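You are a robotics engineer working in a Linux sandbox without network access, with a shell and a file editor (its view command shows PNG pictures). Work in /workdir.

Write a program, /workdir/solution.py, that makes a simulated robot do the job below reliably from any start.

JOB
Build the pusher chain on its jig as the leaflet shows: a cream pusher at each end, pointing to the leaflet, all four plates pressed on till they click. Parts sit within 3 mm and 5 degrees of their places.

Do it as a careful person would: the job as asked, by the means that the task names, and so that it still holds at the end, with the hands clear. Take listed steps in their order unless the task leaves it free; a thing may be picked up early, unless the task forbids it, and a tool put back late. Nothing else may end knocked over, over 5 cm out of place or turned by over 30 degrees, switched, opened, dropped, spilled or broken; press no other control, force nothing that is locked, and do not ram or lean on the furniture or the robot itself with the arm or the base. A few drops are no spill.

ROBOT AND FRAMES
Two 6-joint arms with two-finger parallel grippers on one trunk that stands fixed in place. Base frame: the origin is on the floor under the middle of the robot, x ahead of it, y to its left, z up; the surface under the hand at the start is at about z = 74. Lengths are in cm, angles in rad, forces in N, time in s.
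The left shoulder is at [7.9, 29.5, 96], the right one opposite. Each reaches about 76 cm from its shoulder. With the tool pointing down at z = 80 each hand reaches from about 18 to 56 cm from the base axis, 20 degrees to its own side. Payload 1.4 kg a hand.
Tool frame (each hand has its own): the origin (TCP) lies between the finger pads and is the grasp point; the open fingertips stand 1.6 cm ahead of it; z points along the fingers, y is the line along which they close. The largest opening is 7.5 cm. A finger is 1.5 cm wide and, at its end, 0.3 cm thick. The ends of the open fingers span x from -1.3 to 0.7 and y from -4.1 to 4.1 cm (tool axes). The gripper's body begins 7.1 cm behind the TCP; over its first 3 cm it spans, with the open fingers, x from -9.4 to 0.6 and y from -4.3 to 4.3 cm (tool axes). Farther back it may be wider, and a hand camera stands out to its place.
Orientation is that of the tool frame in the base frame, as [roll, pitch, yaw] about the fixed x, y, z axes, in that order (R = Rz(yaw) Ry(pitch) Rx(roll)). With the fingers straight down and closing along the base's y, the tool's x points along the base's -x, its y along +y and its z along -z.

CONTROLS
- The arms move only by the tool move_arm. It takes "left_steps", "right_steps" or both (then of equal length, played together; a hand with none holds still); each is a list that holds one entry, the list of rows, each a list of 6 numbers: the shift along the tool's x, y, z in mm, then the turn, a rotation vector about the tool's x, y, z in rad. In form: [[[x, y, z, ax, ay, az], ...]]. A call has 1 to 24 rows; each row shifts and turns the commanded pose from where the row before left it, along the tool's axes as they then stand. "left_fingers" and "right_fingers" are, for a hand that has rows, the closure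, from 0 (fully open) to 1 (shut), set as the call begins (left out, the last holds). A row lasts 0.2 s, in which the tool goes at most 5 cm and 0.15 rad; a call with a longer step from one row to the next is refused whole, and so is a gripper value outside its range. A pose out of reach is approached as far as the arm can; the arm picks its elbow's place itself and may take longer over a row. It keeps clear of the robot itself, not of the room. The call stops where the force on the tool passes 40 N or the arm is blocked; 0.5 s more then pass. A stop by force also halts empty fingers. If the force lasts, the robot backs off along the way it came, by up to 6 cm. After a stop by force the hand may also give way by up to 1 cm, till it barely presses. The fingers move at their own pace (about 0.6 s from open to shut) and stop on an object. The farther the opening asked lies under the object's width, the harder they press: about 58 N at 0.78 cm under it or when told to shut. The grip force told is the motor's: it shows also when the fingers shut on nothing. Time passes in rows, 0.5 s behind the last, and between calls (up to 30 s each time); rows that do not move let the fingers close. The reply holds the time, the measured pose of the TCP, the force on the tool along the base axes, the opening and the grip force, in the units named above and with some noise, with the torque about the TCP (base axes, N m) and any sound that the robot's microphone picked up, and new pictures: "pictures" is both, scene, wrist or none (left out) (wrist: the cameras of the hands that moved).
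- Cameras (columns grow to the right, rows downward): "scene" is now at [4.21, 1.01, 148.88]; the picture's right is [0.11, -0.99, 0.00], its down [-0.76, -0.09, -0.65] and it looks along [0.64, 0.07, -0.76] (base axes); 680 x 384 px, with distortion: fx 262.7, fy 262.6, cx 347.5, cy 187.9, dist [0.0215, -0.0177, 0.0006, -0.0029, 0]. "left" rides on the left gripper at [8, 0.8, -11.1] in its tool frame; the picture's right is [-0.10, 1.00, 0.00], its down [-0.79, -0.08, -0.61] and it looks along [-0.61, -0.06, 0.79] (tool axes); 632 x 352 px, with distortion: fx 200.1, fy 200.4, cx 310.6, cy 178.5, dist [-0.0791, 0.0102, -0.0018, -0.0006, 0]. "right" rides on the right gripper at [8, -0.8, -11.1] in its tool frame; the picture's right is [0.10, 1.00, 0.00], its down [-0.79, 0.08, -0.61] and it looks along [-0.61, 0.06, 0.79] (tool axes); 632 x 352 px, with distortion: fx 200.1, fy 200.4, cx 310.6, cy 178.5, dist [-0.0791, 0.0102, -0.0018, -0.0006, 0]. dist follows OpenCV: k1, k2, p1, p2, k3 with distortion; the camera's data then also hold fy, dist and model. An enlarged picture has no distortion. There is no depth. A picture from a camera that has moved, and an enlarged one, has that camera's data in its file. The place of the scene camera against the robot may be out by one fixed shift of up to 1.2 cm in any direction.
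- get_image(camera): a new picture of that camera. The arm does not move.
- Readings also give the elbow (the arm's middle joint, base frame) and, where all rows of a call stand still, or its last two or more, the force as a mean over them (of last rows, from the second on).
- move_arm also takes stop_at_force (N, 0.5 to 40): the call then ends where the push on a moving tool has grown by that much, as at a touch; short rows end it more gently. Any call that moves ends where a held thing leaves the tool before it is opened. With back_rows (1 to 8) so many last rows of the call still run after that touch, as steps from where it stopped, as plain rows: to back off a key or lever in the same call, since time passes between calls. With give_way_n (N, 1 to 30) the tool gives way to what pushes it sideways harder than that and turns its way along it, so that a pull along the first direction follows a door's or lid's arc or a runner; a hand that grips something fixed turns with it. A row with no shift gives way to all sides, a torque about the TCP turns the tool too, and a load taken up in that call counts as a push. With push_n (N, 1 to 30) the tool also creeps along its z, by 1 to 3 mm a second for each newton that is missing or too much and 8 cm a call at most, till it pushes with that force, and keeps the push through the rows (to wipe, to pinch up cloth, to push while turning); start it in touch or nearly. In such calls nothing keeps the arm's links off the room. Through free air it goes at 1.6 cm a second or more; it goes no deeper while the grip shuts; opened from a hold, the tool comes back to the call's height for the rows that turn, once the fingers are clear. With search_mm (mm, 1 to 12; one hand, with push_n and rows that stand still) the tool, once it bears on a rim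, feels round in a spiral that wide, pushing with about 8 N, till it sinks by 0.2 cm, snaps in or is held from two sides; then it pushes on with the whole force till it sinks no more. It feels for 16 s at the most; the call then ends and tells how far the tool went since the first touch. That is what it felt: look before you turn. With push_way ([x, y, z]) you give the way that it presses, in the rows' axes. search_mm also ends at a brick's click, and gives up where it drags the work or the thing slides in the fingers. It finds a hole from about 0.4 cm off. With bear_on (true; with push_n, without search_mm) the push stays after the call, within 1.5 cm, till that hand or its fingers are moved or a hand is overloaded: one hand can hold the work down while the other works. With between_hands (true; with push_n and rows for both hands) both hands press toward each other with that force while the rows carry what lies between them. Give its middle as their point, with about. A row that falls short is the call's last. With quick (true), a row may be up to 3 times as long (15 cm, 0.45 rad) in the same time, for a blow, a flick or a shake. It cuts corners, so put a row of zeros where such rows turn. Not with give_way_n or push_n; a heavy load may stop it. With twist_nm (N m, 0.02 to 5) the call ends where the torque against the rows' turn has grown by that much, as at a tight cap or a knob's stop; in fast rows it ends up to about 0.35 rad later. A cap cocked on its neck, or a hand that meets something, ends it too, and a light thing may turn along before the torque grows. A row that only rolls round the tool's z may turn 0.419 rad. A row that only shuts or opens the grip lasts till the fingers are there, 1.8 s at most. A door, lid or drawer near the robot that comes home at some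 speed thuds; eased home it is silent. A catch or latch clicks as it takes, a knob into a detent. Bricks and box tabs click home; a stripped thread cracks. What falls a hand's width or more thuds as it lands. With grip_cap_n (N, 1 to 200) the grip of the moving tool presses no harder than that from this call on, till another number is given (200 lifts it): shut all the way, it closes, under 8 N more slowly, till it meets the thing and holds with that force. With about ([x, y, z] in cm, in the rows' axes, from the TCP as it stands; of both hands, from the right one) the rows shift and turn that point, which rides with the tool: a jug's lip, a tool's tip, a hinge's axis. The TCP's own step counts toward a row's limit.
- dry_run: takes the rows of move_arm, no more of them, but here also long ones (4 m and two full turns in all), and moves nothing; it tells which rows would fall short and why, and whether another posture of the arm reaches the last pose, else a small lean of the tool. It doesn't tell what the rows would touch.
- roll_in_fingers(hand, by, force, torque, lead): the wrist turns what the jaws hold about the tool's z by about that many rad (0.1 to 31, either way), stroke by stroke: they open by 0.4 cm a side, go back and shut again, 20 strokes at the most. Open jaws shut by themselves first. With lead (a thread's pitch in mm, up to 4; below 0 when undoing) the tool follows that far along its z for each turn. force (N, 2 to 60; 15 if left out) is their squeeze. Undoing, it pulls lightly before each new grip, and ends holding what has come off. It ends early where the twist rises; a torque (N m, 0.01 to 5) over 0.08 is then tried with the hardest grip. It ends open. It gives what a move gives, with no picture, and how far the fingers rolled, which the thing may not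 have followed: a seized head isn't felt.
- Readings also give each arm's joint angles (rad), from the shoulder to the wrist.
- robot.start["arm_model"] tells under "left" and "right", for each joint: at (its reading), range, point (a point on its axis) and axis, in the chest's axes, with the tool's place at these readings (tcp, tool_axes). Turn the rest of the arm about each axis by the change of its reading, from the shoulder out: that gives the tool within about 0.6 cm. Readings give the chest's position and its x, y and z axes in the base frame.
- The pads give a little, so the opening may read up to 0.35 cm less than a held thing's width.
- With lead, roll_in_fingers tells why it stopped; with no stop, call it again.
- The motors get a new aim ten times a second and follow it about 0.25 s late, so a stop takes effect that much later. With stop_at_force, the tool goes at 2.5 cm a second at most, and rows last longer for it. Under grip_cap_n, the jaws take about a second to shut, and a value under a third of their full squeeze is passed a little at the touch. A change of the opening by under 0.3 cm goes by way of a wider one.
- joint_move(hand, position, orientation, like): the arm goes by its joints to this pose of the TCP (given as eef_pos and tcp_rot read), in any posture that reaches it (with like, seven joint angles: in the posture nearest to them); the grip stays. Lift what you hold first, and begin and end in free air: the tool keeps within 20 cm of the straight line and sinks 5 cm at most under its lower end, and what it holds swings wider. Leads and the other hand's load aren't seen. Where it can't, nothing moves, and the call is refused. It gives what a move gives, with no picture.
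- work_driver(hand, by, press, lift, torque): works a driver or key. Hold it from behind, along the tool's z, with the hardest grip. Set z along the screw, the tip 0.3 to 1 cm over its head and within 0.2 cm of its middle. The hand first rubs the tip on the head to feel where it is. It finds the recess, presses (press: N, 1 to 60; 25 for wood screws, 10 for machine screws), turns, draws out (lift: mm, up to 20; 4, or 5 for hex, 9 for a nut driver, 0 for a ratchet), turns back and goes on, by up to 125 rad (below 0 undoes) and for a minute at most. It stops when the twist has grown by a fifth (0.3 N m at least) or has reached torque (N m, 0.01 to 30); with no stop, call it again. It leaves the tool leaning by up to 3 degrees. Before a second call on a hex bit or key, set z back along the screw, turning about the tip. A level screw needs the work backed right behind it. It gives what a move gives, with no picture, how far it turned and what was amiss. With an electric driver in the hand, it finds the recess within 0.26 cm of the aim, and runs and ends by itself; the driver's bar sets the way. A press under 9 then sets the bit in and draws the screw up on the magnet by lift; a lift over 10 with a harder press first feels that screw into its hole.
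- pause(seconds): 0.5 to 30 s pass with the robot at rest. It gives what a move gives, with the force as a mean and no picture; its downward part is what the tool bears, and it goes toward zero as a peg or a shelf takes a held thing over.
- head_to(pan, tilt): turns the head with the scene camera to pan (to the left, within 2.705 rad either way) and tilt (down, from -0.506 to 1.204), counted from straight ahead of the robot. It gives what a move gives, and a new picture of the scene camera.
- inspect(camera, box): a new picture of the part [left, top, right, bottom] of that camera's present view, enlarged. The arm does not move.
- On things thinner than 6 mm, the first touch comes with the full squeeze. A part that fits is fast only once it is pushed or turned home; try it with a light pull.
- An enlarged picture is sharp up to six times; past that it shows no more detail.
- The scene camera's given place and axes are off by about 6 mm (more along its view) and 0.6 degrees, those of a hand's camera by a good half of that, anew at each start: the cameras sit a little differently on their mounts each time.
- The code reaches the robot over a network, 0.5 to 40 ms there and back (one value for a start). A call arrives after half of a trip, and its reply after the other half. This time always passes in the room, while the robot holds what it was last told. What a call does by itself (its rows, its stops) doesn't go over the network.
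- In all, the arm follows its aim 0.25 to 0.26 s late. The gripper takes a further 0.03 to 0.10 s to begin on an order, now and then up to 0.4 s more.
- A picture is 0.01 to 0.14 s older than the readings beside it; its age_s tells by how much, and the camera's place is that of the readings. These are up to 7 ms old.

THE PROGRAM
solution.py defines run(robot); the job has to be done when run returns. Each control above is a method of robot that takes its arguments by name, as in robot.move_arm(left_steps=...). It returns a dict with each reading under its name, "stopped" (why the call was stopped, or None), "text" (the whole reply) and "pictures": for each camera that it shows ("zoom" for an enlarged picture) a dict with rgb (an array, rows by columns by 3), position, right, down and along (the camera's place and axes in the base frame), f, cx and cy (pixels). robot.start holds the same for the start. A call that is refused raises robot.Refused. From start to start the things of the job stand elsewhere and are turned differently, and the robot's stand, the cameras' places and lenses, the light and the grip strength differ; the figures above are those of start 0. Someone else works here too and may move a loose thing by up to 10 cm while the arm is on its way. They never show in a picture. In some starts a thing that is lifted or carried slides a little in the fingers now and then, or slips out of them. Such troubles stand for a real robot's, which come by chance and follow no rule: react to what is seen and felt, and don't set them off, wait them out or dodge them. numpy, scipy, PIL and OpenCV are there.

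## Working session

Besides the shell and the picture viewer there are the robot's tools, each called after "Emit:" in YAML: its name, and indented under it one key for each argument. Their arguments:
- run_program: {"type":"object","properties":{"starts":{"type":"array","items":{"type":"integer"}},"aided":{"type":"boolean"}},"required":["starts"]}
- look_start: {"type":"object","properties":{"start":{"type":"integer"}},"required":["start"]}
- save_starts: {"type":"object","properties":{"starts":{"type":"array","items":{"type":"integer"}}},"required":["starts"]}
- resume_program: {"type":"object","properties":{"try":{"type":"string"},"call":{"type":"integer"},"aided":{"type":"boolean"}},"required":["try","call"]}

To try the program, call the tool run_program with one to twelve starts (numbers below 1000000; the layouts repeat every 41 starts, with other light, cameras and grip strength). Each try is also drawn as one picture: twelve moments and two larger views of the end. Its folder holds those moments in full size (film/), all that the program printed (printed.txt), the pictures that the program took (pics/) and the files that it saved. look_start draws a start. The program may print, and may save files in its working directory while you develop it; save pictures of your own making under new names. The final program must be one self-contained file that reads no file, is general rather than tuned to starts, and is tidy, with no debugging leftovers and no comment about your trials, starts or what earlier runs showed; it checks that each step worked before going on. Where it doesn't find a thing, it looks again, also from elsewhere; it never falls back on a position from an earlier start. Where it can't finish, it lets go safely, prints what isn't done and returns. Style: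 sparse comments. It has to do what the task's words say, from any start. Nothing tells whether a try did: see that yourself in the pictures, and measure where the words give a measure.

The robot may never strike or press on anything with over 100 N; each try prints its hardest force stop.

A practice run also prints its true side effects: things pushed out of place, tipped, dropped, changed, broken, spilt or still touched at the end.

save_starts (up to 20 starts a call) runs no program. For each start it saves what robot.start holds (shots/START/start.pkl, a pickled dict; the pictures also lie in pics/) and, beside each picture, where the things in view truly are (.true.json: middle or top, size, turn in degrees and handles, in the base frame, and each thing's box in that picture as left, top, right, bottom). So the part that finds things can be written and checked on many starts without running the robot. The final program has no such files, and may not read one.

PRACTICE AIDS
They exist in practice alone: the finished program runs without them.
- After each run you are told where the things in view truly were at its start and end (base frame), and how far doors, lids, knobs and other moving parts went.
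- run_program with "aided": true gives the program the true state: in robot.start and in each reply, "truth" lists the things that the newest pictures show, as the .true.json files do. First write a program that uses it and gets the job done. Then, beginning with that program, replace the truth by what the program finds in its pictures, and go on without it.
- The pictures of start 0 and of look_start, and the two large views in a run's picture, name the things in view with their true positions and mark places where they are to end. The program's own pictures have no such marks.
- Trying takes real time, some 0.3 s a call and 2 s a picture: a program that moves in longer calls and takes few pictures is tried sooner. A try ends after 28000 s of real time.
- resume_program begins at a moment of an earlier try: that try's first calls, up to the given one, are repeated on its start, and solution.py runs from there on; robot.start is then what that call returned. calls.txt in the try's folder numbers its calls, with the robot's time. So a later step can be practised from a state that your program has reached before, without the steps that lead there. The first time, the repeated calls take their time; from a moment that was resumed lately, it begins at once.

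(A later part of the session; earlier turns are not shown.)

```bash
cd /workdir && cat src/l_plan.py src/i_grasp.py src/g_terrain.py xlib.py
```

```text
# ---------------------------------------------------------------- planning a transfer

DETOUR = 1.5


class Move:
    """An arm takes a part by a grasp and sets it down at the pose X, a seat or a free spot, for the sake of the part goal."""

    def __init__(self, part, cost=np.inf, arm=None, grasp=None, X=None, seat=None):
        self.part, self.cost, self.arm, self.grasp, self.X, self.seat = part, cost, arm, grasp, X, seat
        self.goal = part

    @property
    def start(self):
        return self.part.X @ self.grasp.start


def free_spots(bench, kind, terrain, count):
    """Level places for a part on the table or the rack, with the cost of lying near the table's edge."""
    n = 8000
    poses = np.tile(bench.jig, (n, 1, 1))
    poses[:, :3, :3] = Rotation.from_rotvec(np.outer(RNG.integers(24, size=n) * 15 * DEG, UP)).as_matrix()
    poses[:, :2, 3] += np.c_[RNG.uniform(-24, 6, n), RNG.normal(0, 25, n)]
    points = surface_points(kind)[::2] @ poses[:, :3, :3].swapaxes(1, 2) + poses[:, None, :3, 3]
    high, low = terrain.under(points, 1.0).max(1), terrain.under(points, -0.5).min(1)
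    poses[:, 2, 3] = low
    level = (high - low < 0.03) & (low < TABLE + 0.7) & (bench.table.under(points, -2.0).min(1) > 0)
    chosen = np.flatnonzero(level)[:count]
    return poses[chosen], 0.6 * (1 - bench.table.under(points[chosen], -5.0).min(1))


def covered(part, terrain):
    points = apply(part.X, surface_points(part.kind))
    return (terrain.under(points, -0.1) > points[:, 2] + 0.5).mean()


def plan(bench, part, seats):
    """The cheapest next move of a part toward one of the seats; with no seats, to any free spot."""
    grasps, terrain = grasps_of(part.kind), bench.terrain(part)
    G, width, risk, start, span = (np.array([getattr(g, name) for g in grasps]) for name in ("G", "width", "risk", "start", "span"))
    doubt = 20 * max(covered(part, terrain) - 0.05, 0) + part.failures
    whims = np.random.default_rng(part.failures).random((2, len(G))) * min(part.failures, 3)
    take, give, best = {}, {}, Move(part)
    for arm, whim in zip(bench.arms, whims):
        take[arm] = risk + grasp_costs(arm, part.X @ start, span, terrain) + doubt + whim
        give[arm] = np.full(len(G), np.inf)
        for seat in seats:
            for turn in seat.turns:
                X = bench.jig @ seat.pose(seat.release, turn)
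                cost = grasp_costs(arm, X @ G, width, terrain) + risk
                give[arm] = np.minimum(give[arm], cost)
                g = np.argmin(take[arm] + cost)
                if take[arm][g] + cost[g] < best.cost:
                    best = Move(part, take[arm][g] + cost[g], arm, grasps[g], X, seat)
    least = min(t.min() for t in take.values())
    if best.cost <= least + DETOUR or least == np.inf:
        return best
    spots, edge = free_spots(bench, part.kind, terrain, 400)
    edge += 0.01 * np.linalg.norm(spots[:, :2, 3] - (part.X[:2, 3] + bench.jig[:2, 3]) / 2, axis=1)

    def leg(costs, at, exact):
        """For each spot, the least cost over arms and grasps, and which arm and grasp have it."""
        table = np.full((len(at), len(bench.arms), len(G)), np.inf)
        for a, arm in enumerate(bench.arms):
            some = np.argsort(costs[arm])[:min(np.isfinite(costs[arm]).sum(), 60)]
            table[:, a, some] = costs[arm][some] + (
                grasp_costs(arm, at[0] @ G[some], width[some], terrain) if exact else reach_cost(arm, at[:, None] @ G[some]))
        table = table.reshape(len(at), -1)
        return table.min(1), table.argmin(1)

    def both(at, exact):
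        first, which = leg(take, at, exact)
        second = leg({arm: give[arm] + risk for arm in give}, at, exact)[0].clip(max=30) if seats else 0
        return first + second + DETOUR, which

    bound = both(spots, False)[0] + edge if len(spots) else []
    for i in np.argsort(bound)[:40]:
        if bound[i] >= best.cost:
            break
        cost, which = both(spots[i:i + 1], True)
        a, g = divmod(which[0], len(G))
        if cost[0] + edge[i] < best.cost:
            best = Move(part, cost[0] + edge[i], bench.arms[a], grasps[g], spots[i])
    return best


def best_move(bench, part, seats):
    """The part's own next move, or that of a neighbour which is better taken out of its way first."""
    best = plan(bench, part, seats)
    for other in bench.neighbours(part) if best.cost > 2 * DETOUR else ():
        without = copy.copy(bench)
        without.parts = [p for p in bench.parts if p is not other]
        then = plan(without, part, seats).cost + 1
        if then + DETOUR < best.cost:
            move = plan(bench, other, ())
            move.cost, move.goal = move.cost + then, part
            best = min(best, move, key=lambda m: m.cost)
    return best


class Seat:
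    """A place in the chain, in the jig's frame. A part coming down may first touch at entry and is let go at release."""

    def __init__(self, kind, x, z, entry, release):
        self.kind, self.x, self.z, self.entry, self.release = kind, x, z, entry, release
        self.turns = (0,) if kind == PUSHER else (0, np.pi)

    def pose(self, z=None, turn=0):
        return pose([self.x, 0, self.z if z is None else z], rz(turn))


PIN_SEATS = [Seat(PIN, x, FLOOR, FRAME, FLOOR) for x in POCKETS]
INNER_SEATS = [Seat(INNER, x + PITCH, FLOOR + PLATE, FLOOR + PIN_TOP, FLOOR + PLATE) for x in POCKETS]
PLAIN_SEATS = [Seat(PLAIN, x, FLOOR + SHOULDER, FLOOR + PIN_TOP, FLOOR + 2.42) for x in POCKETS[1:3]]
PUSHER_SEATS = [Seat(PUSHER, x, FLOOR + SHOULDER, FLOOR + PIN_TOP, FLOOR + 2.42) for x in POCKETS[::3]]
STAGES = PIN_SEATS, INNER_SEATS, PLAIN_SEATS, PUSHER_SEATS


def on_jig(bench, part):
    x, y, _ = apply(inv(bench.jig) @ part.X, surface_points(part.kind)).T
    return ((x > BASE[0] - 0.5) & (x < BASE[1] + 0.5) & (y > BASE[2] + 0.5) & (y < BASE[3])).any()


# ---------------------------------------------------------------- choosing grasps

PITCHES = np.arange(-45, 31, 7.5) * DEG
SLACK = 1.0
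MIDDLE = {PIN: (0, 0, 0.8), INNER: (0, 0, 0.9), PLAIN: (0, 0, 0.15), PUSHER: (0, 1.1, 0.4)}


def hold(point, closing, pitch, depth):
    """The tool's pose whose pads are centred on the point, with the fingertips' lowest corner at the depth."""
    R = tool(closing, pitch)
    levels = np.linspace(TIP, -2, 73)
    edges = [np.c_[x, 0 * levels, levels] @ R.T for x in (finger_section(levels, 0)[2], 0 * levels + TIP_FRONT)]
    lowest = min(e[0, 2] for e in edges)
    tip = np.linspace(edges[0][0], edges[1][0], 25)
    sides = [np.r_[tip[::way], e] if e[0, 2] > lowest + 1e-6 else e for e, way in zip(edges, (-1, 1))]
    middle = np.mean([[np.interp(lowest + point[2] - depth, s[:, 2], s[:, i]) for i in (0, 1)] for s in sides], 0)
    return pose([point[0] - middle[0], point[1] - middle[1], depth - lowest], R)


class Grasp:
    """The tool's pose G in a held part's frame. A skewed grasp starts from another pose and swings the part round."""

    def __init__(self, G, width, risk, pivot, skew):
        self.G, self.width, self.risk = G, width, risk
        self.start = moved(G, np.r_[0, 0, 0, UP * skew], np.array(pivot))
        self.span = round(width / np.cos(skew) + 1.9 * abs(np.tan(skew)), 2)


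@functools.cache
def grasps_of(kind):
    along, across = 90 * DEG, 0.0
    ways = {
        PIN: [((0, 0, 1.3), along, 0.65, 4.38, 0, 0)]
        + [((x, 0, 1.3), a * DEG, 0.65, 0.78, 1.2, 0) for x in (-HALF, HALF) for a in range(0, 180, 20)],
        INNER: [((0, 0, 1.4), along, 0.55, 5.4, 0.4, 0)]
        + [((x, 0, 1.4), across, 0.45, 1.8, 0.5 * abs(x) + abs(skew) / 10, skew * DEG)
           for x in (0, -1.5, 1.5) for skew in (0, -20, 20, -40, 40)],
        PLAIN: [((x, 0, max(d, -0.05) + 0.17), closing, d, width, risk + 0.3 * abs(x) + extra, 0)
                for x, closing, width, risk in ((0, across, 1.8, 0), (-1, across, 1.8, 0), (1, across, 1.8, 0), (0, along, 5.4, 0.8))
                for d, extra in ((-0.15, 0), (0, 0.15), (0.1, 1.5))]
        + [((0, 0, 0.17), across, 0, 1.8, 4, skew * DEG) for skew in (-30, 30)],
        PUSHER: [((0, y, 0.9), along, 0.48, 1.2, 0.2 * abs(y - 1.9), 0) for y in (0.6, 1.9, 3.2, 4.5)]
        + [((0, 3.8, 0.9), along, 0.48, 1.2, 4, skew * DEG) for skew in (-30, 30)],
    }[kind]
    found = []
    for (point, closing, depth, width, risk, skew), pitch, turn in itertools.product(ways, PITCHES, (0, np.pi)):
        G = hold(point, closing + turn, pitch, depth)
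        if SHAPES[kind].gap(apply(G, finger_points(width + SLACK))).min() > 0.12 and (not skew or pitch < -25 * DEG):
            lean = (pitch / (30 * DEG)) ** 2 * (0.7 if pitch < 0 else 0.3) * (1.7 if kind == PLAIN else 1)
            found.append(Grasp(G, width, risk + lean, point, skew))
    return np.array(found)


def reach_cost(arm, poses):
    """Rises as the poses, or those 5 cm above them, come near the arm's limits or its own shoulder."""
    above = poses.copy()
    above[..., 2, 3] += 5
    q = np.stack([arm.cal.rough_joints(poses), arm.cal.rough_joints(above)])
    room = np.minimum(leeway(q), (q[..., 2] - 0.58) * 0.6).min(0)
    lens = (poses @ (10.4, 0, -12.5, 1))[..., :2]
    column = np.linalg.norm(lens - shoulder(arm.side)[:2], axis=-1)
    cost = 0.8 * (1 - room / 0.25).clip(0) ** 2 + 30 * (0.05 - room).clip(0)
    cost += 0.25 * (15 - column).clip(0) + 2 * (q[0, ..., 2] - 2.45).clip(0)
    return np.where((leeway(q).min(0) > 0.05) & (column > 9.5), cost, np.inf)


def room_cost(terrain, poses, widths):
    """Rises as the open fingers come near anything; infinite where the hand does not fit."""
    cost = np.where(terrain.depth(poses, BULK, 1.0) > -0.7, np.inf, 0.0)
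    for width in np.unique(widths):
        these = np.flatnonzero((widths == width) & np.isfinite(cost))
        shut = terrain.depth(poses[these], finger_points(width), 0.1)
        depths = [terrain.depth(poses[these], finger_points(width + SLACK), grow) for grow in (0.1, 0.3, 0.5)]
        cost[these] += np.where((shut > 0.09) | (depths[0] > 0.22), np.inf, 0)
        cost[these] += 6 * (depths[0] - 0.07).clip(0) + 1.2 * (depths[1] > 0.2) + 0.3 * (depths[2] > 0.2)
    return cost


def grasp_costs(arm, poses, widths, terrain):
    cost = reach_cost(arm, poses)
    able = np.flatnonzero(np.isfinite(cost))
    cost[able] += room_cost(terrain, poses[able], widths[able])
    return cost


def backward(T):
    """The way out of a grasp: as near to straight up as the pads allow."""
    return unit(UP - T[:3, 1] * T[2, 1])


# ---------------------------------------------------------------- heights over the table

CELL, CORNER, CELLS = 0.1, np.array([5.0, -70.0]), np.array([850, 1400])
TRUNK = prism(rect(0, 16.3, -42, 42), 0, 86.5)


class Terrain:
    """The height of the highest thing over each cell of the table."""

    def __init__(self, heights, things=()):
        self.heights, self.grown = heights.copy(), {}
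        for shape, X in things:
            for solid in shape.solids:
                self.stamp(solid, X)

    def stamp(self, solid, X):
        corners = apply(X, solid.points)[:, :2]
        low, high = self.cells(corners.min(0)), self.cells(corners.max(0)) + 1
        x, y = np.meshgrid(*(CORNER[i] + np.arange(low[i], high[i]) * CELL for i in (0, 1)), indexing="ij")
        planes = solid.planes @ inv(X)
        lean = np.where(np.abs(planes[:, 2]) < 1e-6, 1e-6, planes[:, 2])
        z = -(x[..., None] * planes[:, 0] + y[..., None] * planes[:, 1] + planes[:, 3]) / lean
        top, bottom = z[..., lean > 0].min(2), z[..., lean < 0].max(2)
        patch = self.heights[low[0]:high[0], low[1]:high[1]]
        patch[top >= bottom] = np.maximum(patch, top)[top >= bottom]

    @staticmethod
    def cells(points):
        return np.rint((points[..., :2] - CORNER) / CELL).astype(int).clip(0, CELLS - 1)

    def under(self, points, grow=0.0):
        """The highest height within grow of each point; the lowest for a negative grow."""
        if grow not in self.grown:
            size = 2 * round(abs(grow) / CELL) + 1
            kernel = cv2.getStructuringElement(cv2.MORPH_ELLIPSE if size < 22 else cv2.MORPH_RECT, (size, size))
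            self.grown[grow] = (cv2.dilate if grow > 0 else cv2.erode)(self.heights, kernel)
        at = self.cells(points)
        return self.grown[grow][at[..., 0], at[..., 1]]

    def depth(self, poses, points, grow):
        """How far the points, riding on each of the poses, reach into the terrain."""
        world = points @ poses[..., :3, :3].swapaxes(-1, -2) + poses[..., None, :3, 3]
        return (self.under(world, grow) - world[..., 2]).max(-1)


@functools.cache
def finger_points(gap):
    points = []
    for z in np.r_[np.arange(TIP, -2.7, -0.3), np.arange(-3.2, -7.2, -0.6)]:
        inner, outer, back = finger_section(z, gap)
        across = np.linspace(back, TIP_FRONT, int((TIP_FRONT - back) / 0.5) + 2 if z > -3 else 2)
        points += [(x, outer, z) for x in across] + [(x, inner, z) for x in (across if z == TIP else across[[0, -1]])]
    return np.r_[points, np.multiply(points, (1, -1, 1))]


BULK = np.array([*itertools.product(np.linspace(-9.4, 0.8, 7), np.linspace(-4.4, 4.4, 7), [-7.1]),
                 *itertools.product((7.4, 10.4), (-2.3, 0, 2.3), (-10.8, -13.6)),
                 *itertools.product((-9.4, -4.4, 1.0, 4.0), (-5.0, 0, 5.0), (-11.0, -16.0, -22.0))])


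@functools.cache
def surface_points(kind):
    """Points along the edges of a part's bodies."""
    points = []
    for solid in SHAPES[kind].solids:
        for ring in np.split(solid.points, 2):
            closed = np.r_[ring, ring[:1]]
            run = np.r_[0, np.linalg.norm(np.diff(closed, axis=0), axis=1).cumsum()]
            points.append(np.stack([np.interp(np.arange(0, run[-1], 0.45), run, c) for c in closed.T], 1))
    return np.concatenate(points)
import os
LOGN=[0];TRUTH={}
def draw(view,items,others=()):
    im=view.rgb[:,:,::-1].copy()
    for shape,X in items:
        rows=shape.visible(apply(inv(X),view.X[:3,3]));P=apply(X,rows[:,:3]);P=P[view.shows(P,others)]
        for u in view.project(P): cv2.circle(im,tuple(np.rint(u*8).astype(int)),6,(0,0,255),-1,cv2.LINE_AA,3)
    return im
def log(msg,view=None,items=(),others=()):
    if view is not None:
        LOGN[0]+=1;msg=f'[{LOGN[0]}] '+msg;cv2.imwrite(f'v{LOGN[0]:03d}.jpg',draw(view,items,others))
    open('log.txt','a').write(msg+'\n')
def print(*a,**k):
    log(' '.join(str(x) for x in a))
def report_parts(b):
    for p in b.parts:
        if not p.seat: log(f'  part {p.kind} {p.X[:3,3]} tilt {tilt_of(p.X)/DEG:.0f} score {p.score:.2f}')
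np.set_printoptions(precision=2)
def state(grip,jig,seat,turn,tag):
    D=inv(jig@seat.pose(None,0))@grip.X@pose(R=rz(turn));a=grip.arm
    log(f'  {tag}: at {D[:3,3]*10} rot {rotvec(D[:3,:3])/DEG} F {a.force} gap {a.gap}')
_run=run
def run(robot):
    try:_run(robot)
    except Exception:
        import traceback;log('CRASH '+traceback.format_exc());raise
```

```bash
cd /workdir && cat src/c_models.py src/d_fit.py src/e_detect.py
```

```text
# ---------------------------------------------------------------- the jig and the parts
# Jig frame: origin on the table amid the four pockets, x toward the fixed pin, y toward the leaflet.
# Part frame: origin amid the underside, x along the link, a pusher's bar along y.

PITCH, HALF, PLATE, RADIUS = 3.6, 1.8, 0.3, 0.9
POCKETS = (-10.8, -3.6, 3.6, 10.8)
FIXED_PIN = 16.2
FLOOR, FRAME = 1.2, 1.455
SHOULDER, PIN_TOP, INNER_TOP, BAR_TOP = 2.15, 2.81, 1.79, 1.28
BASE, RACK = (-16.249, 19.846, -4.182, 6.645), (-14.229, 17.828, -18.542, -9.064)
RIBS = (-12.5, -8.7, -4.5, -0.7, 3.5, 7.3, 11.4, 15.3)


def add_pin(shape, x, z=0.0, edges=True):
    shape.body(circle(x, 0, 0.39, 12), z + PLATE, z + SHOULDER)
    shape.body(circle(x, 0, 0.248, 10), z + SHOULDER, z + 2.52)
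    if edges:
        shape.round(x, 0, 0.39, 0.39, z + 0.4, z + SHOULDER - 0.05, ANY)
        shape.round(x, 0, 0.248, 0.248, z + SHOULDER + 0.03, z + 2.42, ANY)
        shape.round(x, 0, 0.248, 0.133, z + 2.42, z + PIN_TOP, ANY)
        shape.loop(circle(x, 0, 0.39), z + SHOULDER, ANY, step=0.12)
        shape.loop(circle(x, 0, 0.133), z + PIN_TOP, ANY, step=0.09)
        shape.loop(circle(x, 0, 0.393), z + PLATE, ANY, step=0.12)


def fixture_shape():
    shape = Shape(0.3)
    shape.body(rect(*BASE), 0, FLOOR)
    shape.loop(rect(*BASE), FLOOR, NEUTRAL, rim=True, step=1.0)
    shape.body(rect(-13.2, 16.8, 4.8, 5.8), FLOOR, 3.6)
    walls = [-14.258, *(x + s * 2.743 for x in POCKETS for s in (-1, 1)), 17.85]
    for a, b in zip(walls[::2], walls[1::2]):
        shape.body(rect(a, b, -0.931, 0.931), FLOOR, FRAME)
    shape.body(rect(walls[0], walls[-1], 0.931, 1.743), FLOOR, FRAME)
    shape.body(rect(walls[0], walls[-1], -1.743, -0.931), FLOOR, FRAME)
    shape.loop(rect(walls[0], walls[-1], -1.743, 1.743), FRAME, WARM, rim=True)
    for x in POCKETS:
        shape.loop(rect(x - 2.743, x + 2.743, -0.931, 0.931), FRAME, WARM, hole=True, rim=True, step=0.15)
    add_pin(shape, FIXED_PIN, FLOOR, edges=False)
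    shape.loop(rect(-3.779, 7.374, -3.775, -2.21), 1.236, BRIGHT)
    for x, y in itertools.product((-15.275, 18.876), (-3.192, 5.713)):
        shape.loop(circle(x, y, 0.55), 1.261, BRIGHT, step=0.2)
    shape.body(rect(*RACK), 0, 0.557)
    shape.loop(rect(*RACK), 0.557, WARM, rim=True, step=0.6)
    shape.foot(rect(*RACK), 0, WARM)
    for x in (-13.084, 16.651):
        shape.loop(circle(x, -10.233, 0.55), 0.618, ANY, step=0.3)
    for x in RIBS:
        shape.body(rect(x, x + 0.8, -17.65, -14.15), 0.557, 1.6)
    for x in (-3.6, 4.4):
        shape.body(rect(x, x + 2.75, -10.65, -9.9), 0.557, 1.9)
    return shape


def plate_shape(holes=True):
    shape = Shape(0.15)
    shape.body(stadium(HALF, RADIUS, 6), 0, PLATE)
    shape.loop(stadium(HALF, RADIUS), PLATE, ANY)
    shape.foot(stadium(HALF, RADIUS), 0, FAINT, step=0.25)
    for x in (-HALF, HALF) if holes else ():
        shape.loop(circle(x, 0, 0.25), PLATE, ANY, hole=True, step=0.1)
    return shape


def pin_link_shape():
    shape = plate_shape(holes=False)
    for x in (-HALF, HALF):
        add_pin(shape, x)
    return shape


def inner_link_shape():
    shape = Shape(0.15)
    shape.body(stadium(HALF, RADIUS, 6), 0, PLATE)
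    shape.body(stadium(HALF, RADIUS, 6), INNER_TOP - PLATE, INNER_TOP)
    shape.loop(stadium(HALF, RADIUS), INNER_TOP, ANY)
    shape.foot(stadium(HALF, RADIUS), 0, BLUE)
    for x in (-HALF, HALF):
        shape.loop(circle(x, 0, 0.405), INNER_TOP, BRIGHT, hole=True, step=0.1)
        shape.body(circle(x, 0, 0.86, 12), PLATE, INNER_TOP - PLATE)
        shape.round(x, 0, 0.86, 0.86, 0.35, INNER_TOP - 0.35, BLUE)
    return shape


def pusher_shape():
    shape = plate_shape()
    shape.body(rect(-0.6, 0.6, -0.7, 6.51), PLATE, BAR_TOP)
    shape.body(rect(-0.7, 0.7, 0.5, 2.9), 0, PLATE)
    shape.loop(rect(-0.6, 0.6, -0.7, 6.51), BAR_TOP, BRIGHT, step=0.2)
    for y in (0.097, 2.209):
        shape.loop(circle(0, y, 0.3), BAR_TOP, ANY, step=0.12)
    return shape


FIXTURE = fixture_shape()
PIN, INNER, PLAIN, PUSHER = "pin link", "inner link", "plain plate", "pusher plate"
SHAPES = {PIN: pin_link_shape(), INNER: inner_link_shape(), PLAIN: plate_shape(), PUSHER: pusher_shape()}
# ---------------------------------------------------------------- fitting shapes to pictures

class View:
    """A picture with its camera's pose X; blockers are (shape, pose) pairs that ride with the camera."""

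    def __init__(self, picture, X=None):
        self.rgb = picture["rgb"]
        self.image = cv2.GaussianBlur(self.rgb.astype(np.float32), (0, 0), 0.7)
        self.size = np.array(self.rgb.shape[1::-1])
        self.focal = np.array([picture["f"], picture.get("fy", picture["f"])])
        self.centre = np.array([picture["cx"], picture["cy"]]) - 0.5
        self.dist = np.array(picture.get("dist", np.zeros(5)), float)
        axes = Rotation.from_matrix(np.c_[picture["right"], picture["down"], picture["along"]]).as_matrix()
        self.told = pose(picture["position"], axes)
        self.X = self.told if X is None else X
        self.blockers = []

    def project(self, points):
        c = apply(inv(self.X), np.atleast_2d(points))
        x, y = (c[:, :2] / np.maximum(c[:, 2:], 1e-3)).T
        k1, k2, p1, p2, k3 = self.dist
        r2 = np.minimum(x * x + y * y, 6.0)
        radial = 1 + r2 * (k1 + r2 * (k2 + r2 * k3))
        u = x * radial + 2 * p1 * x * y + p2 * (r2 + 2 * x * x)
        v = y * radial + 2 * p2 * x * y + p1 * (r2 + 2 * y * y)
        return np.c_[u, v] * self.focal + self.centre

    def on_plane(self, pixels, z):
        K = np.array([[self.focal[0], 0, self.centre[0]], [0, self.focal[1], self.centre[1]], [0, 0, 1]])
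        flat = cv2.undistortPoints(np.array(pixels, float).reshape(-1, 1, 2), K, self.dist).reshape(-1, 2)
        rays = np.c_[flat, np.ones(len(flat))] @ self.X[:3, :3].T
        return self.X[:3, 3] + rays * (z - self.X[2, 3]) / np.minimum(rays[:, 2:], -0.05)

    def scale(self, point):
        return self.focal[0] / max(apply(inv(self.X), point)[2], 1.0)

    def shows(self, points, others=(), border=3):
        uv = self.project(points)
        seen = ((uv > border) & (uv < self.size - 1 - border)).all(1)
        for shape, X in [*others, *((s, self.X @ B) for s, B in self.blockers)]:
            back = inv(X)
            seen[seen] = ~shape.hides(apply(back, points[seen]), apply(back, self.X[:3, 3]), 0.05)
        return seen

    def sample(self, uv):
        uv = uv.astype(np.float32)
        return cv2.remap(self.image, uv[..., 0], uv[..., 1], cv2.INTER_LINEAR, borderMode=cv2.BORDER_REPLICATE)


class Probe:
    """Edge strength across a shape's projected edges, and how each edge moves with the shape's pose."""

    def __init__(self, view, shape, X, pivot, reach, others):
        rows = shape.visible(apply(inv(X), view.X[:3, 3]))
        self.total = len(rows)
        self.rows = rows = rows[view.shows(apply(X, rows[:, :3]), others)]
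        self.reach, self.count = reach, len(rows)
        self.points = points = apply(X, rows[:, :3])
        if not self.count:
            return
        self.uv = uv = view.project(points)
        slope = np.stack([view.project(points + d * 1e-3) - uv for d in np.eye(3)], 2) / 1e-3
        tangent = unit(np.einsum("nij,nj->ni", slope, rows[:, 3:6] @ X[:3, :3].T))
        inward = np.einsum("nij,nj->ni", slope, rows[:, 6:9] @ X[:3, :3].T)
        normal = tangent[:, ::-1] * (1, -1)
        self.normal = normal = normal * np.where((normal * inward).sum(1) > 0, -1, 1)[:, None]
        shift = np.einsum("ni,nij->nj", normal, slope)
        self.J = np.c_[shift, np.cross(points - pivot, shift)]
        grid = uv[:, None] + np.arange(-reach - 1, reach + 2)[None, :, None] * normal[:, None]
        before, after = view.sample(grid - tangent[:, None]), view.sample(grid + tangent[:, None])
        colour = (before + after + view.sample(grid)) / 3
        fall = colour[:, :-2] - colour[:, 2:]
        mix = CONTRAST[rows[:, 9].astype(int)]
        free = (rows[:, 9] <= FAINT)[:, None]
        across = np.where(free, np.linalg.norm(fall, axis=2), np.einsum("nsc,nc->ns", fall, mix).clip(0))
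        lengthwise = np.linalg.norm(after - before, axis=2)[:, 1:-1]
        self.rise = across / np.sqrt(colour[:, 1:-1].mean(2) / 100 + 0.15)
        self.strength = self.rise ** 2 / (self.rise ** 2 + 10.0 ** 2)
        self.strength *= across ** 2 / (across ** 2 + 2 * lengthwise ** 2 + 1e-3)

    def peaks(self, most=4):
        """Offsets in pixels and strengths of the best edges across each point."""
        left, mid, right = self.rise[:, :-2], self.rise[:, 1:-1], self.rise[:, 2:]
        worth = np.where((mid >= left) & (mid > right), self.strength[:, 1:-1] * (1 + mid / 300), 0)
        offset = np.arange(1 - self.reach, self.reach) + 0.5 * (left - right) / np.minimum(left - 2 * mid + right, -1e-6)
        best = np.argsort(-worth, axis=1)[:, :most]
        return np.take_along_axis(offset, best, 1), np.take_along_axis(worth, best, 1).clip(max=1)


class Fit:
    def __init__(self, X, score=0.0, count=0, info=np.zeros((6, 6)), share=0.0):
        self.X, self.score, self.count, self.info, self.share = X, score, count, info, share


def search(probes, mean, cov):
    """The twist that lays most edge points on edges, by ever narrower random sampling."""
    prior, centre, width = np.linalg.inv(cov), mean, cov
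    for blur in (3.0, 2.0, 1.5, 1.0, 0.7):
        tries = np.r_[[centre], RNG.multivariate_normal(centre, width, 500, method="eigh")]
        worth = -0.01 * np.einsum("ki,ij,kj->k", tries - mean, prior, tries - mean) / 6
        for p in probes:
            keep = slice(None, None, 1 + p.count // 200)
            sigma = blur * max(1, p.reach / 16)
            table = cv2.GaussianBlur(p.strength[keep].astype(np.float32), (0, 1), sigma, sigmaY=0.01) * np.sqrt(sigma)
            at = np.rint(tries @ p.J[keep].T).astype(int) + p.reach
            inside = (at >= 0) & (at <= 2 * p.reach)
            worth += (table[np.arange(len(table)), at.clip(0, 2 * p.reach)] * inside).mean(1) / len(probes)
        elite = tries[np.argsort(-worth)[:25]]
        centre, width = elite[0], np.cov(elite.T) + cov * 2e-3
    return centre


def settle(probes, mean, cov, start, widths):
    """Robust least squares on the nearest edges; the last unknowns are each picture's edge bloom."""
    n = len(probes)
    J = np.concatenate([np.c_[p.J, np.tile(np.eye(n)[i], (p.count, 1))] for i, p in enumerate(probes)])
    offset, worth = (np.concatenate(a) for a in zip(*(p.peaks() for p in probes)))
    prior = np.eye(6 + n) / 0.3 ** 2
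    prior[:6, :6] = np.linalg.inv(cov)
    mean, x = np.r_[mean, np.zeros(n)], np.r_[start, np.zeros(n)]
    for width in widths:
        miss = offset - (J @ x)[:, None]
        pull = worth ** 2 * np.exp(-0.5 * (miss / width) ** 2)
        total = pull.sum(1) + 1e-9
        weight = total / (total + 0.15) / max(1.2, width) ** 2
        data = J.T @ (J * weight[:, None])
        x = x + np.linalg.solve(data + prior, J.T @ (weight * (pull * miss).sum(1) / total) + prior @ (mean - x))
    support = (worth * np.exp(-0.5 * ((offset - (J @ x)[:, None]) / 0.9) ** 2)).max(1)
    bloom = data[6:, 6:] + prior[6:, 6:]
    return x[:6], data[:6, :6] - data[:6, 6:] @ np.linalg.solve(bloom, data[6:, :6]), support


def fit(shape, X, views, cov, others=(), pivot=None, rounds=2, reach=1.0):
    """The pose near X (within cov, about the pivot) at which the shape matches the views."""
    pivot = X[:3, 3] if pivot is None else pivot
    now, width = X, cov * reach ** 2
    for turn in range(rounds + 2):
        wide = turn < rounds
        here = apply(now @ inv(X), pivot)
        extent = np.linalg.norm(apply(now, shape.edges[:, :3]) - here, axis=1).mean()
        slack = np.sqrt(np.diag(width)[:3].max() + np.diag(width)[3:].max() * extent ** 2)
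        probes = [Probe(v, shape, now, here, int(np.clip(2.2 * slack * v.scale(here), 5, 48)) if wide else 5, others)
                  for v in views]
        total = sum(p.total for p in probes)
        probes = [p for p in probes if p.count >= 8]
        if not probes:
            return Fit(X)
        mean = twist_between(now, X, here)
        if wide:
            guess = search(probes, np.zeros(6), width)
            step, info, support = settle(probes, mean, cov, guess, (2.5, 2, 1.5, 1.5))
            width = width * 0.15
        else:
            step, info, support = settle(probes, mean, cov, np.zeros(6), (1.5, 1, 0.8, 0.6, 0.6, 0.6))
        now = moved(now, step, here)
    sure = np.concatenate([p.rows[:, 9] for p in probes]) != FAINT
    return Fit(now, support.sum() / (sure.sum() + support[~sure].sum()), len(support), info, len(support) / total)


def best_fit(tries, good, *args, **options):
    """The best of several fits, which seek near and far by turns, or the first good one."""
    best = fit(*args, **options, reach=0.3)
    for reach in itertools.islice(itertools.cycle((1.0, 0.6, 1.3)), tries):
        if best.score < good:
            best = max(best, fit(*args, **options, reach=reach), key=lambda f: f.score)
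    return best


# ---------------------------------------------------------------- finding things

BINS = 12
LEVEL = [(0, 0)]
LEANS = {PIN: LEVEL, INNER: LEVEL,
         PLAIN: LEVEL + [(r, 0) for r in (-50, -38, -22, 22, 38, 50)] + [(0, p) for p in (-35, -18, 18, 35)],
         PUSHER: LEVEL + [(-20, 0), (20, 0), (0, -20), (0, 20)]}
COUNT = {PUSHER: 2, INNER: 4, PIN: 4, PLAIN: 2}


def direction_maps(view, box, z, cell):
    """For each direction, how clearly an edge crosses each cell of the box on the plane at z."""
    x, y = np.meshgrid(np.arange(box[0], box[1], cell / 2), np.arange(box[2], box[3], cell / 2), indexing="ij")
    uv = view.project(np.c_[x.ravel(), y.ravel(), np.full(x.size, z)]).reshape(*x.shape, 2)
    plan = view.sample(uv)
    dx, dy = cv2.Sobel(plan, -1, 0, 1) / 4, cv2.Sobel(plan, -1, 1, 0) / 4
    along, cross = (dx * dx - dy * dy).sum(2), 2 * (dx * dy).sum(2)
    power = np.hypot(along, cross) / (plan.mean(2) / 100 + 0.15)
    strength = power / (power + 16.0 ** 2) * ((uv > 2) & (uv < view.size - 3)).all(2)
    angle = np.arctan2(cross, along) / 2
    maps = []
    for k in range(BINS):
        layer = cv2.dilate((strength * np.cos(angle - k * np.pi / BINS) ** 8).astype(np.float32), np.ones((3, 3)))
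        maps.append(cv2.GaussianBlur(layer, (0, 0), 1.0)[::2, ::2])
    return np.array(maps)


def sweep(view, maps, box, z, cell, shape, stances, most):
    """The best (score, pose) pairs of sliding the shape, in each stance, over the direction maps."""
    middle = np.array([box[0] + box[1], box[2] + box[3], 2 * z]) / 2
    eye, pad = view.X[:3, 3] - middle, int(1.3 * np.abs(shape.edges[:, :3]).max() / cell) + 25
    rows, columns = maps.shape[1:]
    padded = np.pad(maps, ((0, 0), (pad, pad), (pad, pad)))
    best, which = np.zeros((rows, columns), np.float32), np.zeros((rows, columns), int)
    for i, X in enumerate(stances):
        if unit(eye) @ X[:3, 2] < 0.22:
            continue
        edges = shape.visible(apply(inv(X), eye))
        edges = edges[edges[:, 9] != FAINT][::1 + len(edges) // 80]
        ends = [apply(X, edges[:, :3] + edges[:, 3:6] * d) for d in (0, 0.01)]
        a, b = (p[:, :2] + (p[:, :2] - eye[:2]) * p[:, 2:] / (eye[2] - p[:, 2:]) for p in ends)
        bins = np.rint((np.arctan2(*(b - a).T[::-1]) / np.pi + 0.5) * BINS).astype(int) % BINS
        total = np.zeros_like(best)
        for k, (r, c) in zip(bins, (np.rint(a / cell).astype(int) + pad).clip(0, 2 * pad)):
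            total += padded[k, r:r + rows, c:c + columns]
        total /= len(bins)
        which[total > best] = i
        best = np.maximum(best, total)
    peaks = np.argwhere(best == cv2.dilate(best, np.ones((7, 7))))
    peaks = peaks[np.argsort(-best[tuple(peaks.T)])[:most]]
    return [(best[r, c], shifted(stances[which[r, c]], (box[0] + r * cell, box[2] + c * cell, z))) for r, c in peaks]


def stances_of(kind):
    turns = np.arange(0, 360 if kind == PUSHER else 180, 9) * DEG
    return [pose(R=rz(yaw) @ ry(pitch * DEG) @ rx(roll * DEG)) for yaw in turns for roll, pitch in LEANS[kind]]
```

```bash
cd /workdir && cat src/a_geom.py src/c_gripper.py src/c_kin.py src/f_model.py
```

```text
"""Builds the pusher chain on its jig. Lengths are in cm, angles in rad."""
import contextlib
import copy
import functools
import itertools

import cv2
import numpy as np
from scipy.spatial import ConvexHull
from scipy.spatial.transform import Rotation

DEG = np.pi / 180
TABLE = 74.0
UP = np.array([0.0, 0.0, 1.0])
RNG = np.random.default_rng(0)


# ---------------------------------------------------------------- geometry

def rx(a):
    c, s = np.cos(a), np.sin(a)
    return np.array([[1, 0, 0], [0, c, -s], [0, s, c]])


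def ry(a):
    c, s = np.cos(a), np.sin(a)
    return np.array([[c, 0, s], [0, 1, 0], [-s, 0, c]])


def rz(a):
    c, s = np.cos(a), np.sin(a)
    return np.array([[c, -s, 0], [s, c, 0], [0, 0, 1]])


def rot(vector):
    return cv2.Rodrigues(np.array(vector, float))[0]


def rotvec(R):
    return Rotation.from_matrix(R).as_rotvec()


def pose(p=(0, 0, 0), R=np.eye(3)):
    X = np.eye(4)
    X[:3, :3], X[:3, 3] = R, p
    return X


def inv(X):
    return pose(-X[:3, :3].T @ X[:3, 3], X[:3, :3].T)


def apply(X, points):
    return np.asarray(points, float) @ X[:3, :3].T + X[:3, 3]


def unit(v):
    v = np.asarray(v, float)
    return v / np.maximum(np.linalg.norm(v, axis=-1, keepdims=True), 1e-9)


def shifted(X, d):
    return pose(X[:3, 3] + d, X[:3, :3])


def raised(X, height):
    return shifted(X, UP * height)


def moved(X, twist, pivot=None):
    """X shifted by twist[:3] and turned by twist[3:] about the pivot, in world axes."""
    pivot = X[:3, 3] if pivot is None else pivot
    R = rot(twist[3:])
    return pose(pivot + twist[:3] + R @ (X[:3, 3] - pivot), R @ X[:3, :3])


def twist_between(A, B, pivot=None):
    pivot = A[:3, 3] if pivot is None else pivot
    D = B @ inv(A)
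    return np.r_[apply(D, pivot) - pivot, rotvec(D[:3, :3])]


def distance(A, B):
    return np.linalg.norm(A[:3, 3] - B[:3, 3])


def tilt_of(X):
    return np.arccos(np.clip(X[2, 2], -1, 1))


def yaw_of(X):
    return np.arctan2(X[1, 0], X[0, 0])


def spread(xy, z, tilt, yaw):
    return np.diag(np.square([xy, xy, z, tilt * DEG, tilt * DEG, yaw * DEG]))


TIP = 1.6
TIP_FRONT, TIP_BACK = 0.69, -0.49


def finger_section(z, gap):
    """Inner and outer y and the back edge's x of a finger at z along the tool."""
    outer = np.interp(-z, [-TIP, 1.17, 6.0], [0.265, 0.75, 2.75])
    return gap / 2 + 0.018 * (TIP - z), gap / 2 + outer, TIP_BACK - 0.82 * (TIP - z)


@functools.cache
def gripper(gap):
    """The gripper in its tool frame, with the finger edges that its own camera sees."""
    shape = Shape(0.15)
    for s in (1, -1):
        def corner(z, outer, back):
            section = finger_section(z, gap)
            return np.array([section[2] if back else TIP_FRONT, s * section[outer], z])

        for ends in ((TIP, -1.17), (-1.17, -6.0), (-6.0, -7.5)):
            shape.solids.append(Solid([corner(*key) for key in itertools.product(ends, (0, 1), (0, 1))]))
        pad = np.array([0, -0.02 * s, 0])
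        for a, b, inward in ((corner(1.2, 1, 0), corner(-0.75, 1, 0), (0, -s, 0)),
                             (corner(-1.55, 1, 0), corner(-3.6, 1, 0), (0, -s, 0)),
                             (corner(1.3, 0, 1) + pad, corner(-2, 0, 1), (0, s, 0)),
                             (corner(TIP, 0, 1) + (0.2, 0, 0), corner(TIP, 0, 0) - (0.25, 0, 0), (0, s, 0))):
            shape.line([a, b], lambda t: 0 * t + inward, DARK)
        end = [[TIP_FRONT, s * (gap / 2 + y), TIP] for y in (0.1, 0.16)]
        shape.line(end, lambda t: 0 * t + (-1, 0, -1), DARK, step=0.01)
    shape.solids.append(prism(rect(-9.4, 0.8, -4.4, 4.4), -15, -7.1))
    return shape


def own_fingers(gap):
    """The gripper's edges alone, so that no finger hides them."""
    shape = Shape(0.15)
    shape.edges = gripper(gap).edges
    return shape




# ---------------------------------------------------------------- the arms' kinematics

SIDES = {"left": -1.0, "right": 1.0}
LOWEST = np.array([-2.5, -1.5, 0.43, -1.53, 0.1, -2.05])
HIGHEST = np.array([3.0, 2.05, 3.0, 1.53, 3.05, 2.05])
HAND = np.array([4.4, 0, 16.63])
DOWN = np.diag([-1.0, 1.0, -1.0])


def shoulder(side):
    return np.array([6.0, -30 * SIDES[side], 96.0])


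def chain(side, q):
    """The tool's pose, and a point and the direction of each joint's axis."""
    s = SIDES[side]
    R, p, points, axes = np.eye(3), shoulder(side), [], []
    for offset, axis, turn, angle in (((0, 0, 0), (0, 0, s), rz, s * q[0]), ((2, 0, 0), (0, 1, 0), ry, q[1]),
                                      ((0, 0, 26.4), (0, 1, 0), ry, q[2]), ((-6, 0, 24.5), (0, 1, 0), ry, q[3]),
                                      ((0, 0, 7.4), (s, 0, 0), rx, s * (q[4] - np.pi / 2)),
                                      ((0, 0, 0), (0, 0, s), rz, s * q[5])):
        p = p + R @ offset
        points.append(p)
        axes.append(R @ axis)
        R = R @ turn(angle)
    return pose(p + R @ HAND, R), np.array(points), np.array(axes)


def forward(side, q):
    return chain(side, q)[0]


def joints_for(side, X):
    """Joint angles for one pose or a stack of poses; a pose too far away gives a negative elbow."""
    s, R = SIDES[side], X[..., :3, :3]
    wrist = X[..., :3, 3] - R @ HAND - shoulder(side)
    yaw = np.arctan2(wrist[..., 1], wrist[..., 0])
    ahead = np.cos(yaw)[..., None] * R[..., 0, :] + np.sin(yaw)[..., None] * R[..., 1, :]
    aside = np.cos(yaw)[..., None] * R[..., 1, :] - np.sin(yaw)[..., None] * R[..., 0, :]
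    pitch = np.arctan2(ahead[..., 2], R[..., 2, 2]) % (2 * np.pi)
    out = np.hypot(wrist[..., 0], wrist[..., 1]) - 2 - 7.4 * np.sin(pitch)
    high = wrist[..., 2] - 7.4 * np.cos(pitch)
    upper, lower, crank = 26.4, np.hypot(24.5, 6), np.arctan2(6, 24.5)
    cosine = (out ** 2 + high ** 2 - upper ** 2 - lower ** 2) / (2 * upper * lower)
    bend = np.arccos(np.clip(cosine, -1, 1))
    lean = np.arctan2(out, high) - np.arctan2(lower * np.sin(bend), upper + lower * np.cos(bend))
    return np.stack([s * yaw, lean, bend + crank - np.sqrt(2 * np.maximum(cosine - 1, 0)), pitch - lean - bend - crank,
                     np.pi / 2 - s * np.arcsin(np.clip(aside[..., 2], -1, 1)),
                     s * np.arctan2(aside[..., 0], aside[..., 1])], -1)


def leeway(q):
    return np.minimum(q - LOWEST, HIGHEST - q).min(-1)


def tool(yaw, pitch=0.0, roll=0.0):
    """Fingers down; at yaw 0 the camera is on the robot's side, and a negative pitch points them outward."""
    return rz(yaw) @ rx(roll) @ DOWN @ ry(pitch)


def mount(side):
    k = -SIDES[side]
    axes = [[-0.0972 * k, -0.788, -0.608], [0.995, -0.0775 * k, -0.0585 * k], [0, -0.611, 0.792]]
    return pose([8.04, 0.82 * k, -11.1], Rotation.from_matrix(axes).as_matrix())


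# ---------------------------------------------------------------- where a hand truly is

BACKLASH = np.array([0.14, 0.026, 0, 0, 0.058, 0.043]) * DEG
VIEW_NOISE = spread(0.09, 0.1, 0.17, 0.08)


class Calibration:
    """Joint offsets, sag, base shift and camera mount of one arm, learnt from pictures of known things."""

    def __init__(self, side):
        self.side, self.mount = side, mount(side)
        offsets = [(0, 0.2), (-0.12, 0.15), (1.0, 0.65), (0.33, 2.3), (0, 1.15), (0, 2.3)]
        sags = [(0.24, 0.09), (-0.58, 0.06), (1.26, 0.45), (1.0, 0.25)]
        angles = offsets + sags + [(0, 0.15), (-0.9, 0.3), (0, 0.45), (0, 0.21), (0, 0.18), (0, 0.2)]
        lengths = [(0, 1.25), (0, 0.55), (-0.08, 0.12), (0, 0.14), (0, 0.25), (0, 0.5)]
        self.values, sigma = np.r_[np.array(angles) * DEG, lengths].T
        self.cov = np.diag(sigma ** 2)

    def base(self, values):
        return moved(np.eye(4), np.r_[values[16:19], values[10:13]], shoulder(self.side))

    def hand(self, q, play=0.0, values=None):
        values = self.values if values is None else values
        X, points, axes = chain(self.side, q)
        weight = points[[4, 4, 4, 4]] + np.outer([0, 0, 1, 1], X[:3, 3] - points[4]) * 0.4
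        lever = (np.cross(UP, weight - points[1:5]) * axes[1:5]).sum(1) / 10
        return self.base(values) @ forward(self.side, q + values[:6] + np.r_[0, values[6:10] * lever, 0] - BACKLASH * play)

    def lens(self, values=None):
        values = self.values if values is None else values
        return self.mount @ pose(values[19:22], rot(values[13:16]))

    def joints(self, X):
        wanted = joints_for(self.side, inv(self.base(self.values)) @ X)
        q = wanted - self.values[:6]
        for _ in range(2):
            q = q + wanted - joints_for(self.side, inv(self.base(self.values)) @ self.hand(q))
        return q

    def rough_joints(self, poses):
        return joints_for(self.side, inv(self.base(self.values)) @ poses) - self.values[:6]

    def slopes(self, camera, pivot):
        """How the camera's pose, a function of the values, moves about the pivot with each of them."""
        now = camera(self.values)
        return np.array([twist_between(now, camera(self.values + d), pivot) for d in np.eye(22) * 1e-4]).T / 1e-4

    def learn(self, shape, X, view, camera, pivot, noise, least, others=()):
        A = self.slopes(camera, pivot)
        cov = A @ self.cov @ A.T * 2 + noise
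        found = best_fit(4, least + 0.2, shape, X, [view], cov, others, pivot, rounds=3)
        miss = twist_between(X, found.X, pivot)
        print("learn", self.side, round(found.score, 2), found.count, miss, miss @ np.linalg.solve(cov, miss))  #DBG
        if found.score < least or found.count < 40 or miss @ np.linalg.solve(cov, miss) > 40:
            return False
        soften = np.linalg.inv(np.eye(6) + found.info @ noise)
        self.cov = np.linalg.inv(np.linalg.inv(self.cov) + A.T @ soften @ found.info @ A)
        self.values = self.values - self.cov @ A.T @ soften @ (found.info + np.linalg.inv(cov)) @ miss
        return True
```

```bash
cd /workdir && cp -r src bak/src_c4 && tail -n 90 runs/016_start4/log.txt | cut -c1-170
```

```text
[103] in hand 0.79 share 0.66 gap 1.62 d [ 0.11 -0.13 -0.19 -0.63  0.13  0.15]
[104] jig 0.63 n 314 d [-0.19 -0.06 -0.26 -0.04  0.03  0.02]
   servo 2 [ 0.88  1.14  0.98  0.25 -0.42 -0.13]
   trim 4 [-0.28 -0.26 -0.22]
  over: at [-0.26  0.26 11.17] rot [ 0.18 -0.15  0.22] F [ 2.6  0.4 -1.9] gap 1.62
  push 0.1: at [ 0.38 -1.35  8.54] rot [-0.11 -0.36  0.28] F [-1.9 -1.5  0.4] gap 1.62
  push 0.6: at [ 0.02 -0.56  6.32] rot [-0.01 -0.35  0.27] F [-0.7 -1.9  0.5] gap 1.62
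   HEARD snap
  push 1.3: at [ 1.   -0.26  1.3 ] rot [ 0.06 -0.64  0.2 ] F [0.8 0.2 3.3] gap 1.62
[105] jig 0.66 n 335 d [ 0.76 -0.07  0.68  0.04 -0.03 -0.07]
[106] examine 0.80 [ 0.23 -0.41  1.05] rot [0.05 0.03 0.29]
press [ 90. -15.]
   servo 0 [-0.6   1.6   0.22 -0.2  -0.07  0.04]
[107] jig 0.54 n 432 d [ 0.23 -1.46 -0.23 -0.15  0.06  0.36]
[108] examine 0.85 [-0.5  -0.79  1.03] rot [1.22 0.17 0.25]
   servo 3 [-0.42 -0.04  1.39  0.02 -0.1   0.01]
   force 4 off [-0.5  -0.06 -2.19] F [-1.27 -1.1   5.54] snaps 1
   force 8 off [-0.56  0.03 -3.24] F [0.74 0.67 9.68] snaps 1
   force 12 off [ 0.12 -0.34 -4.88] F [ 2.79  2.03 13.52] snaps 1
   force 16 off [ 0.12 -0.96 -5.91] F [-1.29 -1.04 16.13] snaps 1
   pusher plate [0.94 0.9 ] next 0.51

  part pusher plate [ 32.78 -23.04  74.08] tilt 1 score 0.94
  part pusher plate [35.8   2.36 75.38] tilt 19 score 0.90
[109] locate pusher plate [0.78] face 1.00 share 0.93 tilt 0.8 z 74.13 d [-0.61 -2.15  0.5  -0.81  1.32 -0.24]
== pusher plate [ 32.72 -23.25] right w1.2/1.2 pitch 8 to 10.8 cost 0.1
   servo 1 [ 0.86 -0.39  2.7  -0.01 -0.13 -0.03]
   servo 0 [-0.54 -0.36  2.03  0.01 -0.05 -0.16]
[110] locate pusher plate [0.83] face 1.00 share 0.96 tilt 0.5 z 74.09 d [-0.76 -0.3  -0.36  0.19 -0.21  0.12]
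   servo 1 [ 0.09  0.15  1.6   0.18 -0.09 -0.01]
   servo 3 [ 1.06  0.5   0.46  0.2  -0.34  0.01]
shut gap 1.11 for 1.2 touches False miss [-1.73 -0.57 -0.33 -0.24  0.74 -0.03] F [-1.91  0.06  1.74]
[111] in hand 0.82 share 0.79 gap 1.11 d [-0.08 -0.07 -0.29 -0.55  0.43 -0.66]
   servo 1 [ 0.12  0.34  0.1  -0.06 -0.3   0.31]
[112] in hand 0.90 share 0.76 gap 1.08 d [ 0.26 -0.   -0.29 -0.07 -0.94  0.12]
[113] jig 0.56 n 440 d [-0.06 -0.25  0.95 -0.14  0.56 -0.01]
   servo 0 [ 1.36 -0.44  0.28 -0.   -0.19  0.28]
[114] in hand 0.89 share 0.83 gap 1.08 d [-0.34  0.01  0.45  0.09  1.11  0.06]
[115] jig 0.60 n 379 d [ 0.11  0.16 -0.15  0.05  0.06 -0.08]
   servo 3 [ 0.65 -0.76  0.84  0.1  -0.1   0.3 ]
   trim 9 [ 0.15 -0.2  -0.01]
  over: at [-0.2  -0.16  8.67] rot [ 0.25 -0.15  0.01] F [-0.8 -0.7 -1.6] gap 1.08
  push 0.1: at [0.62 1.05 6.71] rot [ 0.67 -0.38  0.14] F [-1.1 -0.8  0.9] gap 1.08
  push 0.6: at [0.78 0.68 4.77] rot [ 0.59 -0.41  0.15] F [-0.1  0.4  1.3] gap 1.08
  push 1.3: at [0.65 0.66 1.  ] rot [ 0.68 -0.38  0.16] F [-0.9 -0.7  2.8] gap 1.08
[116] jig 0.57 n 348 d [ 0.58 -0.29  0.73 -0.09 -0.02 -0.  ]
[117] examine 0.88 [-0.5   0.25  2.84] rot [-0.69  0.12  0.04]
press [180.   0.]
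   servo 2 [-0.68 -0.5  -0.82  0.01  0.43 -0.34]
[118] jig 0.68 n 195 d [-0.53  0.95 -2.18  0.08 -0.09  0.15]
[119] examine 0.87 [-0.31  0.13  3.06] rot [-1.75  1.01 -0.08]
   servo 1 [ 0.08  0.05 -0.39  0.14  0.24 -0.35]
   HEARD snap
   force 4 off [ 0.26 -0.86 -0.81] F [-0.23  0.28  6.61] snaps 1
   force 8 off [-0.05 -1.06 -1.52] F [ 1.87  1.69 11.46] snaps 1
   force 12 off [ 0.07 -1.46 -2.71] F [-1.42 -0.34 13.41] snaps 1
   force 16 off [ 0.37 -1.49 -3.57] F [-1.01  0.06 17.25] snaps 1
[120] locate pusher plate [0.87] face 1.00 share 0.94 tilt 18.7 z 75.50 d [0.12 0.82 1.23 0.22 0.11 0.22]
== pusher plate [35.81  2.44] left w1.2/1.2 pitch 17 to -10.8 cost 0.2
   servo 0 [ 0.25  0.84 -0.58 -0.43  0.08  0.27]
   servo 3 [ 0.53  0.8   1.34 -0.1  -0.19  0.18]
[121] locate pusher plate [0.84] face 0.83 share 0.95 tilt 18.7 z 75.54 d [-0.2  -0.31  0.45 -0.09  0.06 -0.04]
   servo 0 [-0.68  0.37 -0.06 -0.04  0.06  0.1 ]
   servo 3 [ 0.71  0.69  1.69  0.08 -0.04 -0.08]
shut gap 1.24 for 1.2 touches False miss [-0.64 -0.74 -1.54 -0.08  0.05  0.06] F [ 1.51 -1.59 -0.24]
[122] in hand 0.84 share 0.82 gap 1.24 d [ 0.76  0.22 -1.75  0.42  0.08  0.08]
   servo 3 [ 0.04 -1.37  0.24 -0.11 -0.24 -0.36]
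[123] in hand 0.90 share 0.78 gap 1.24 d [ 0.18  0.01 -0.2  -0.05 -0.91 -0.1 ]
[124] jig 0.59 n 386 d [-0.36  0.23  0.59 -0.21  0.53  0.21]
   servo 2 [-0.86 -0.25  0.64 -0.02  0.08 -0.46]
[125] in hand 0.89 share 0.85 gap 1.24 d [-0.18 -0.03  0.26  0.14  0.63  0.13]
[126] jig 0.62 n 339 d [ 0.17 -0.34  0.51  0.03  0.05 -0.11]
   servo 0 [-0.54 -0.87  1.06  0.16 -0.46 -0.41]
   trim 12 [-0.3   0.08  0.16]
  over: at [ 0.09  0.27 10.74] rot [-0.01  0.13 -0.16] F [ 0.9 -0.8 -1. ] gap 1.24
  push 0.1: at [0.5  1.24 5.77] rot [ 0.3  -0.03 -0.14] F [0.4 0.  1. ] gap 1.24
  push 0.6: at [0.15 0.68 1.39] rot [ 0.21  0.01 -0.13] F [-0.8  1.1  0.4] gap 1.24
[127] jig 0.54 n 291 d [-0.28  0.15 -0.37  0.03  0.03  0.07]
[128] examine 0.90 [0.25 1.11 2.39] rot [-0.48  0.44  0.05]
press [ 0.  -7.5]
   servo 0 [-1.39  0.67  1.19 -0.29 -0.01 -0.18]
[129] jig 0.72 n 204 d [ 0.5  -0.51 -0.87 -0.1  -0.14 -0.01]
[130] examine 0.82 [0.01 0.95 2.94] rot [-1.49 -0.57  0.16]
   servo 6 [-0.04  0.33  0.24 -0.08 -0.06  0.1 ]
   HEARD snap
   force 4 off [-0.61 -1.76 -1.4 ] F [ 1.84 -1.87  7.07] snaps 1
   force 8 off [-0.51 -1.89 -1.89] F [-1.42  0.4   9.44] snaps 1
   force 12 off [-0.61 -2.56 -3.3 ] F [-0.87 -0.23 12.97] snaps 1
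   force 16 off [-0.65 -2.6  -3.9 ] F [ 0.41 -0.98 17.66] snaps 1
The chain is built, and all four plates have clicked.
```

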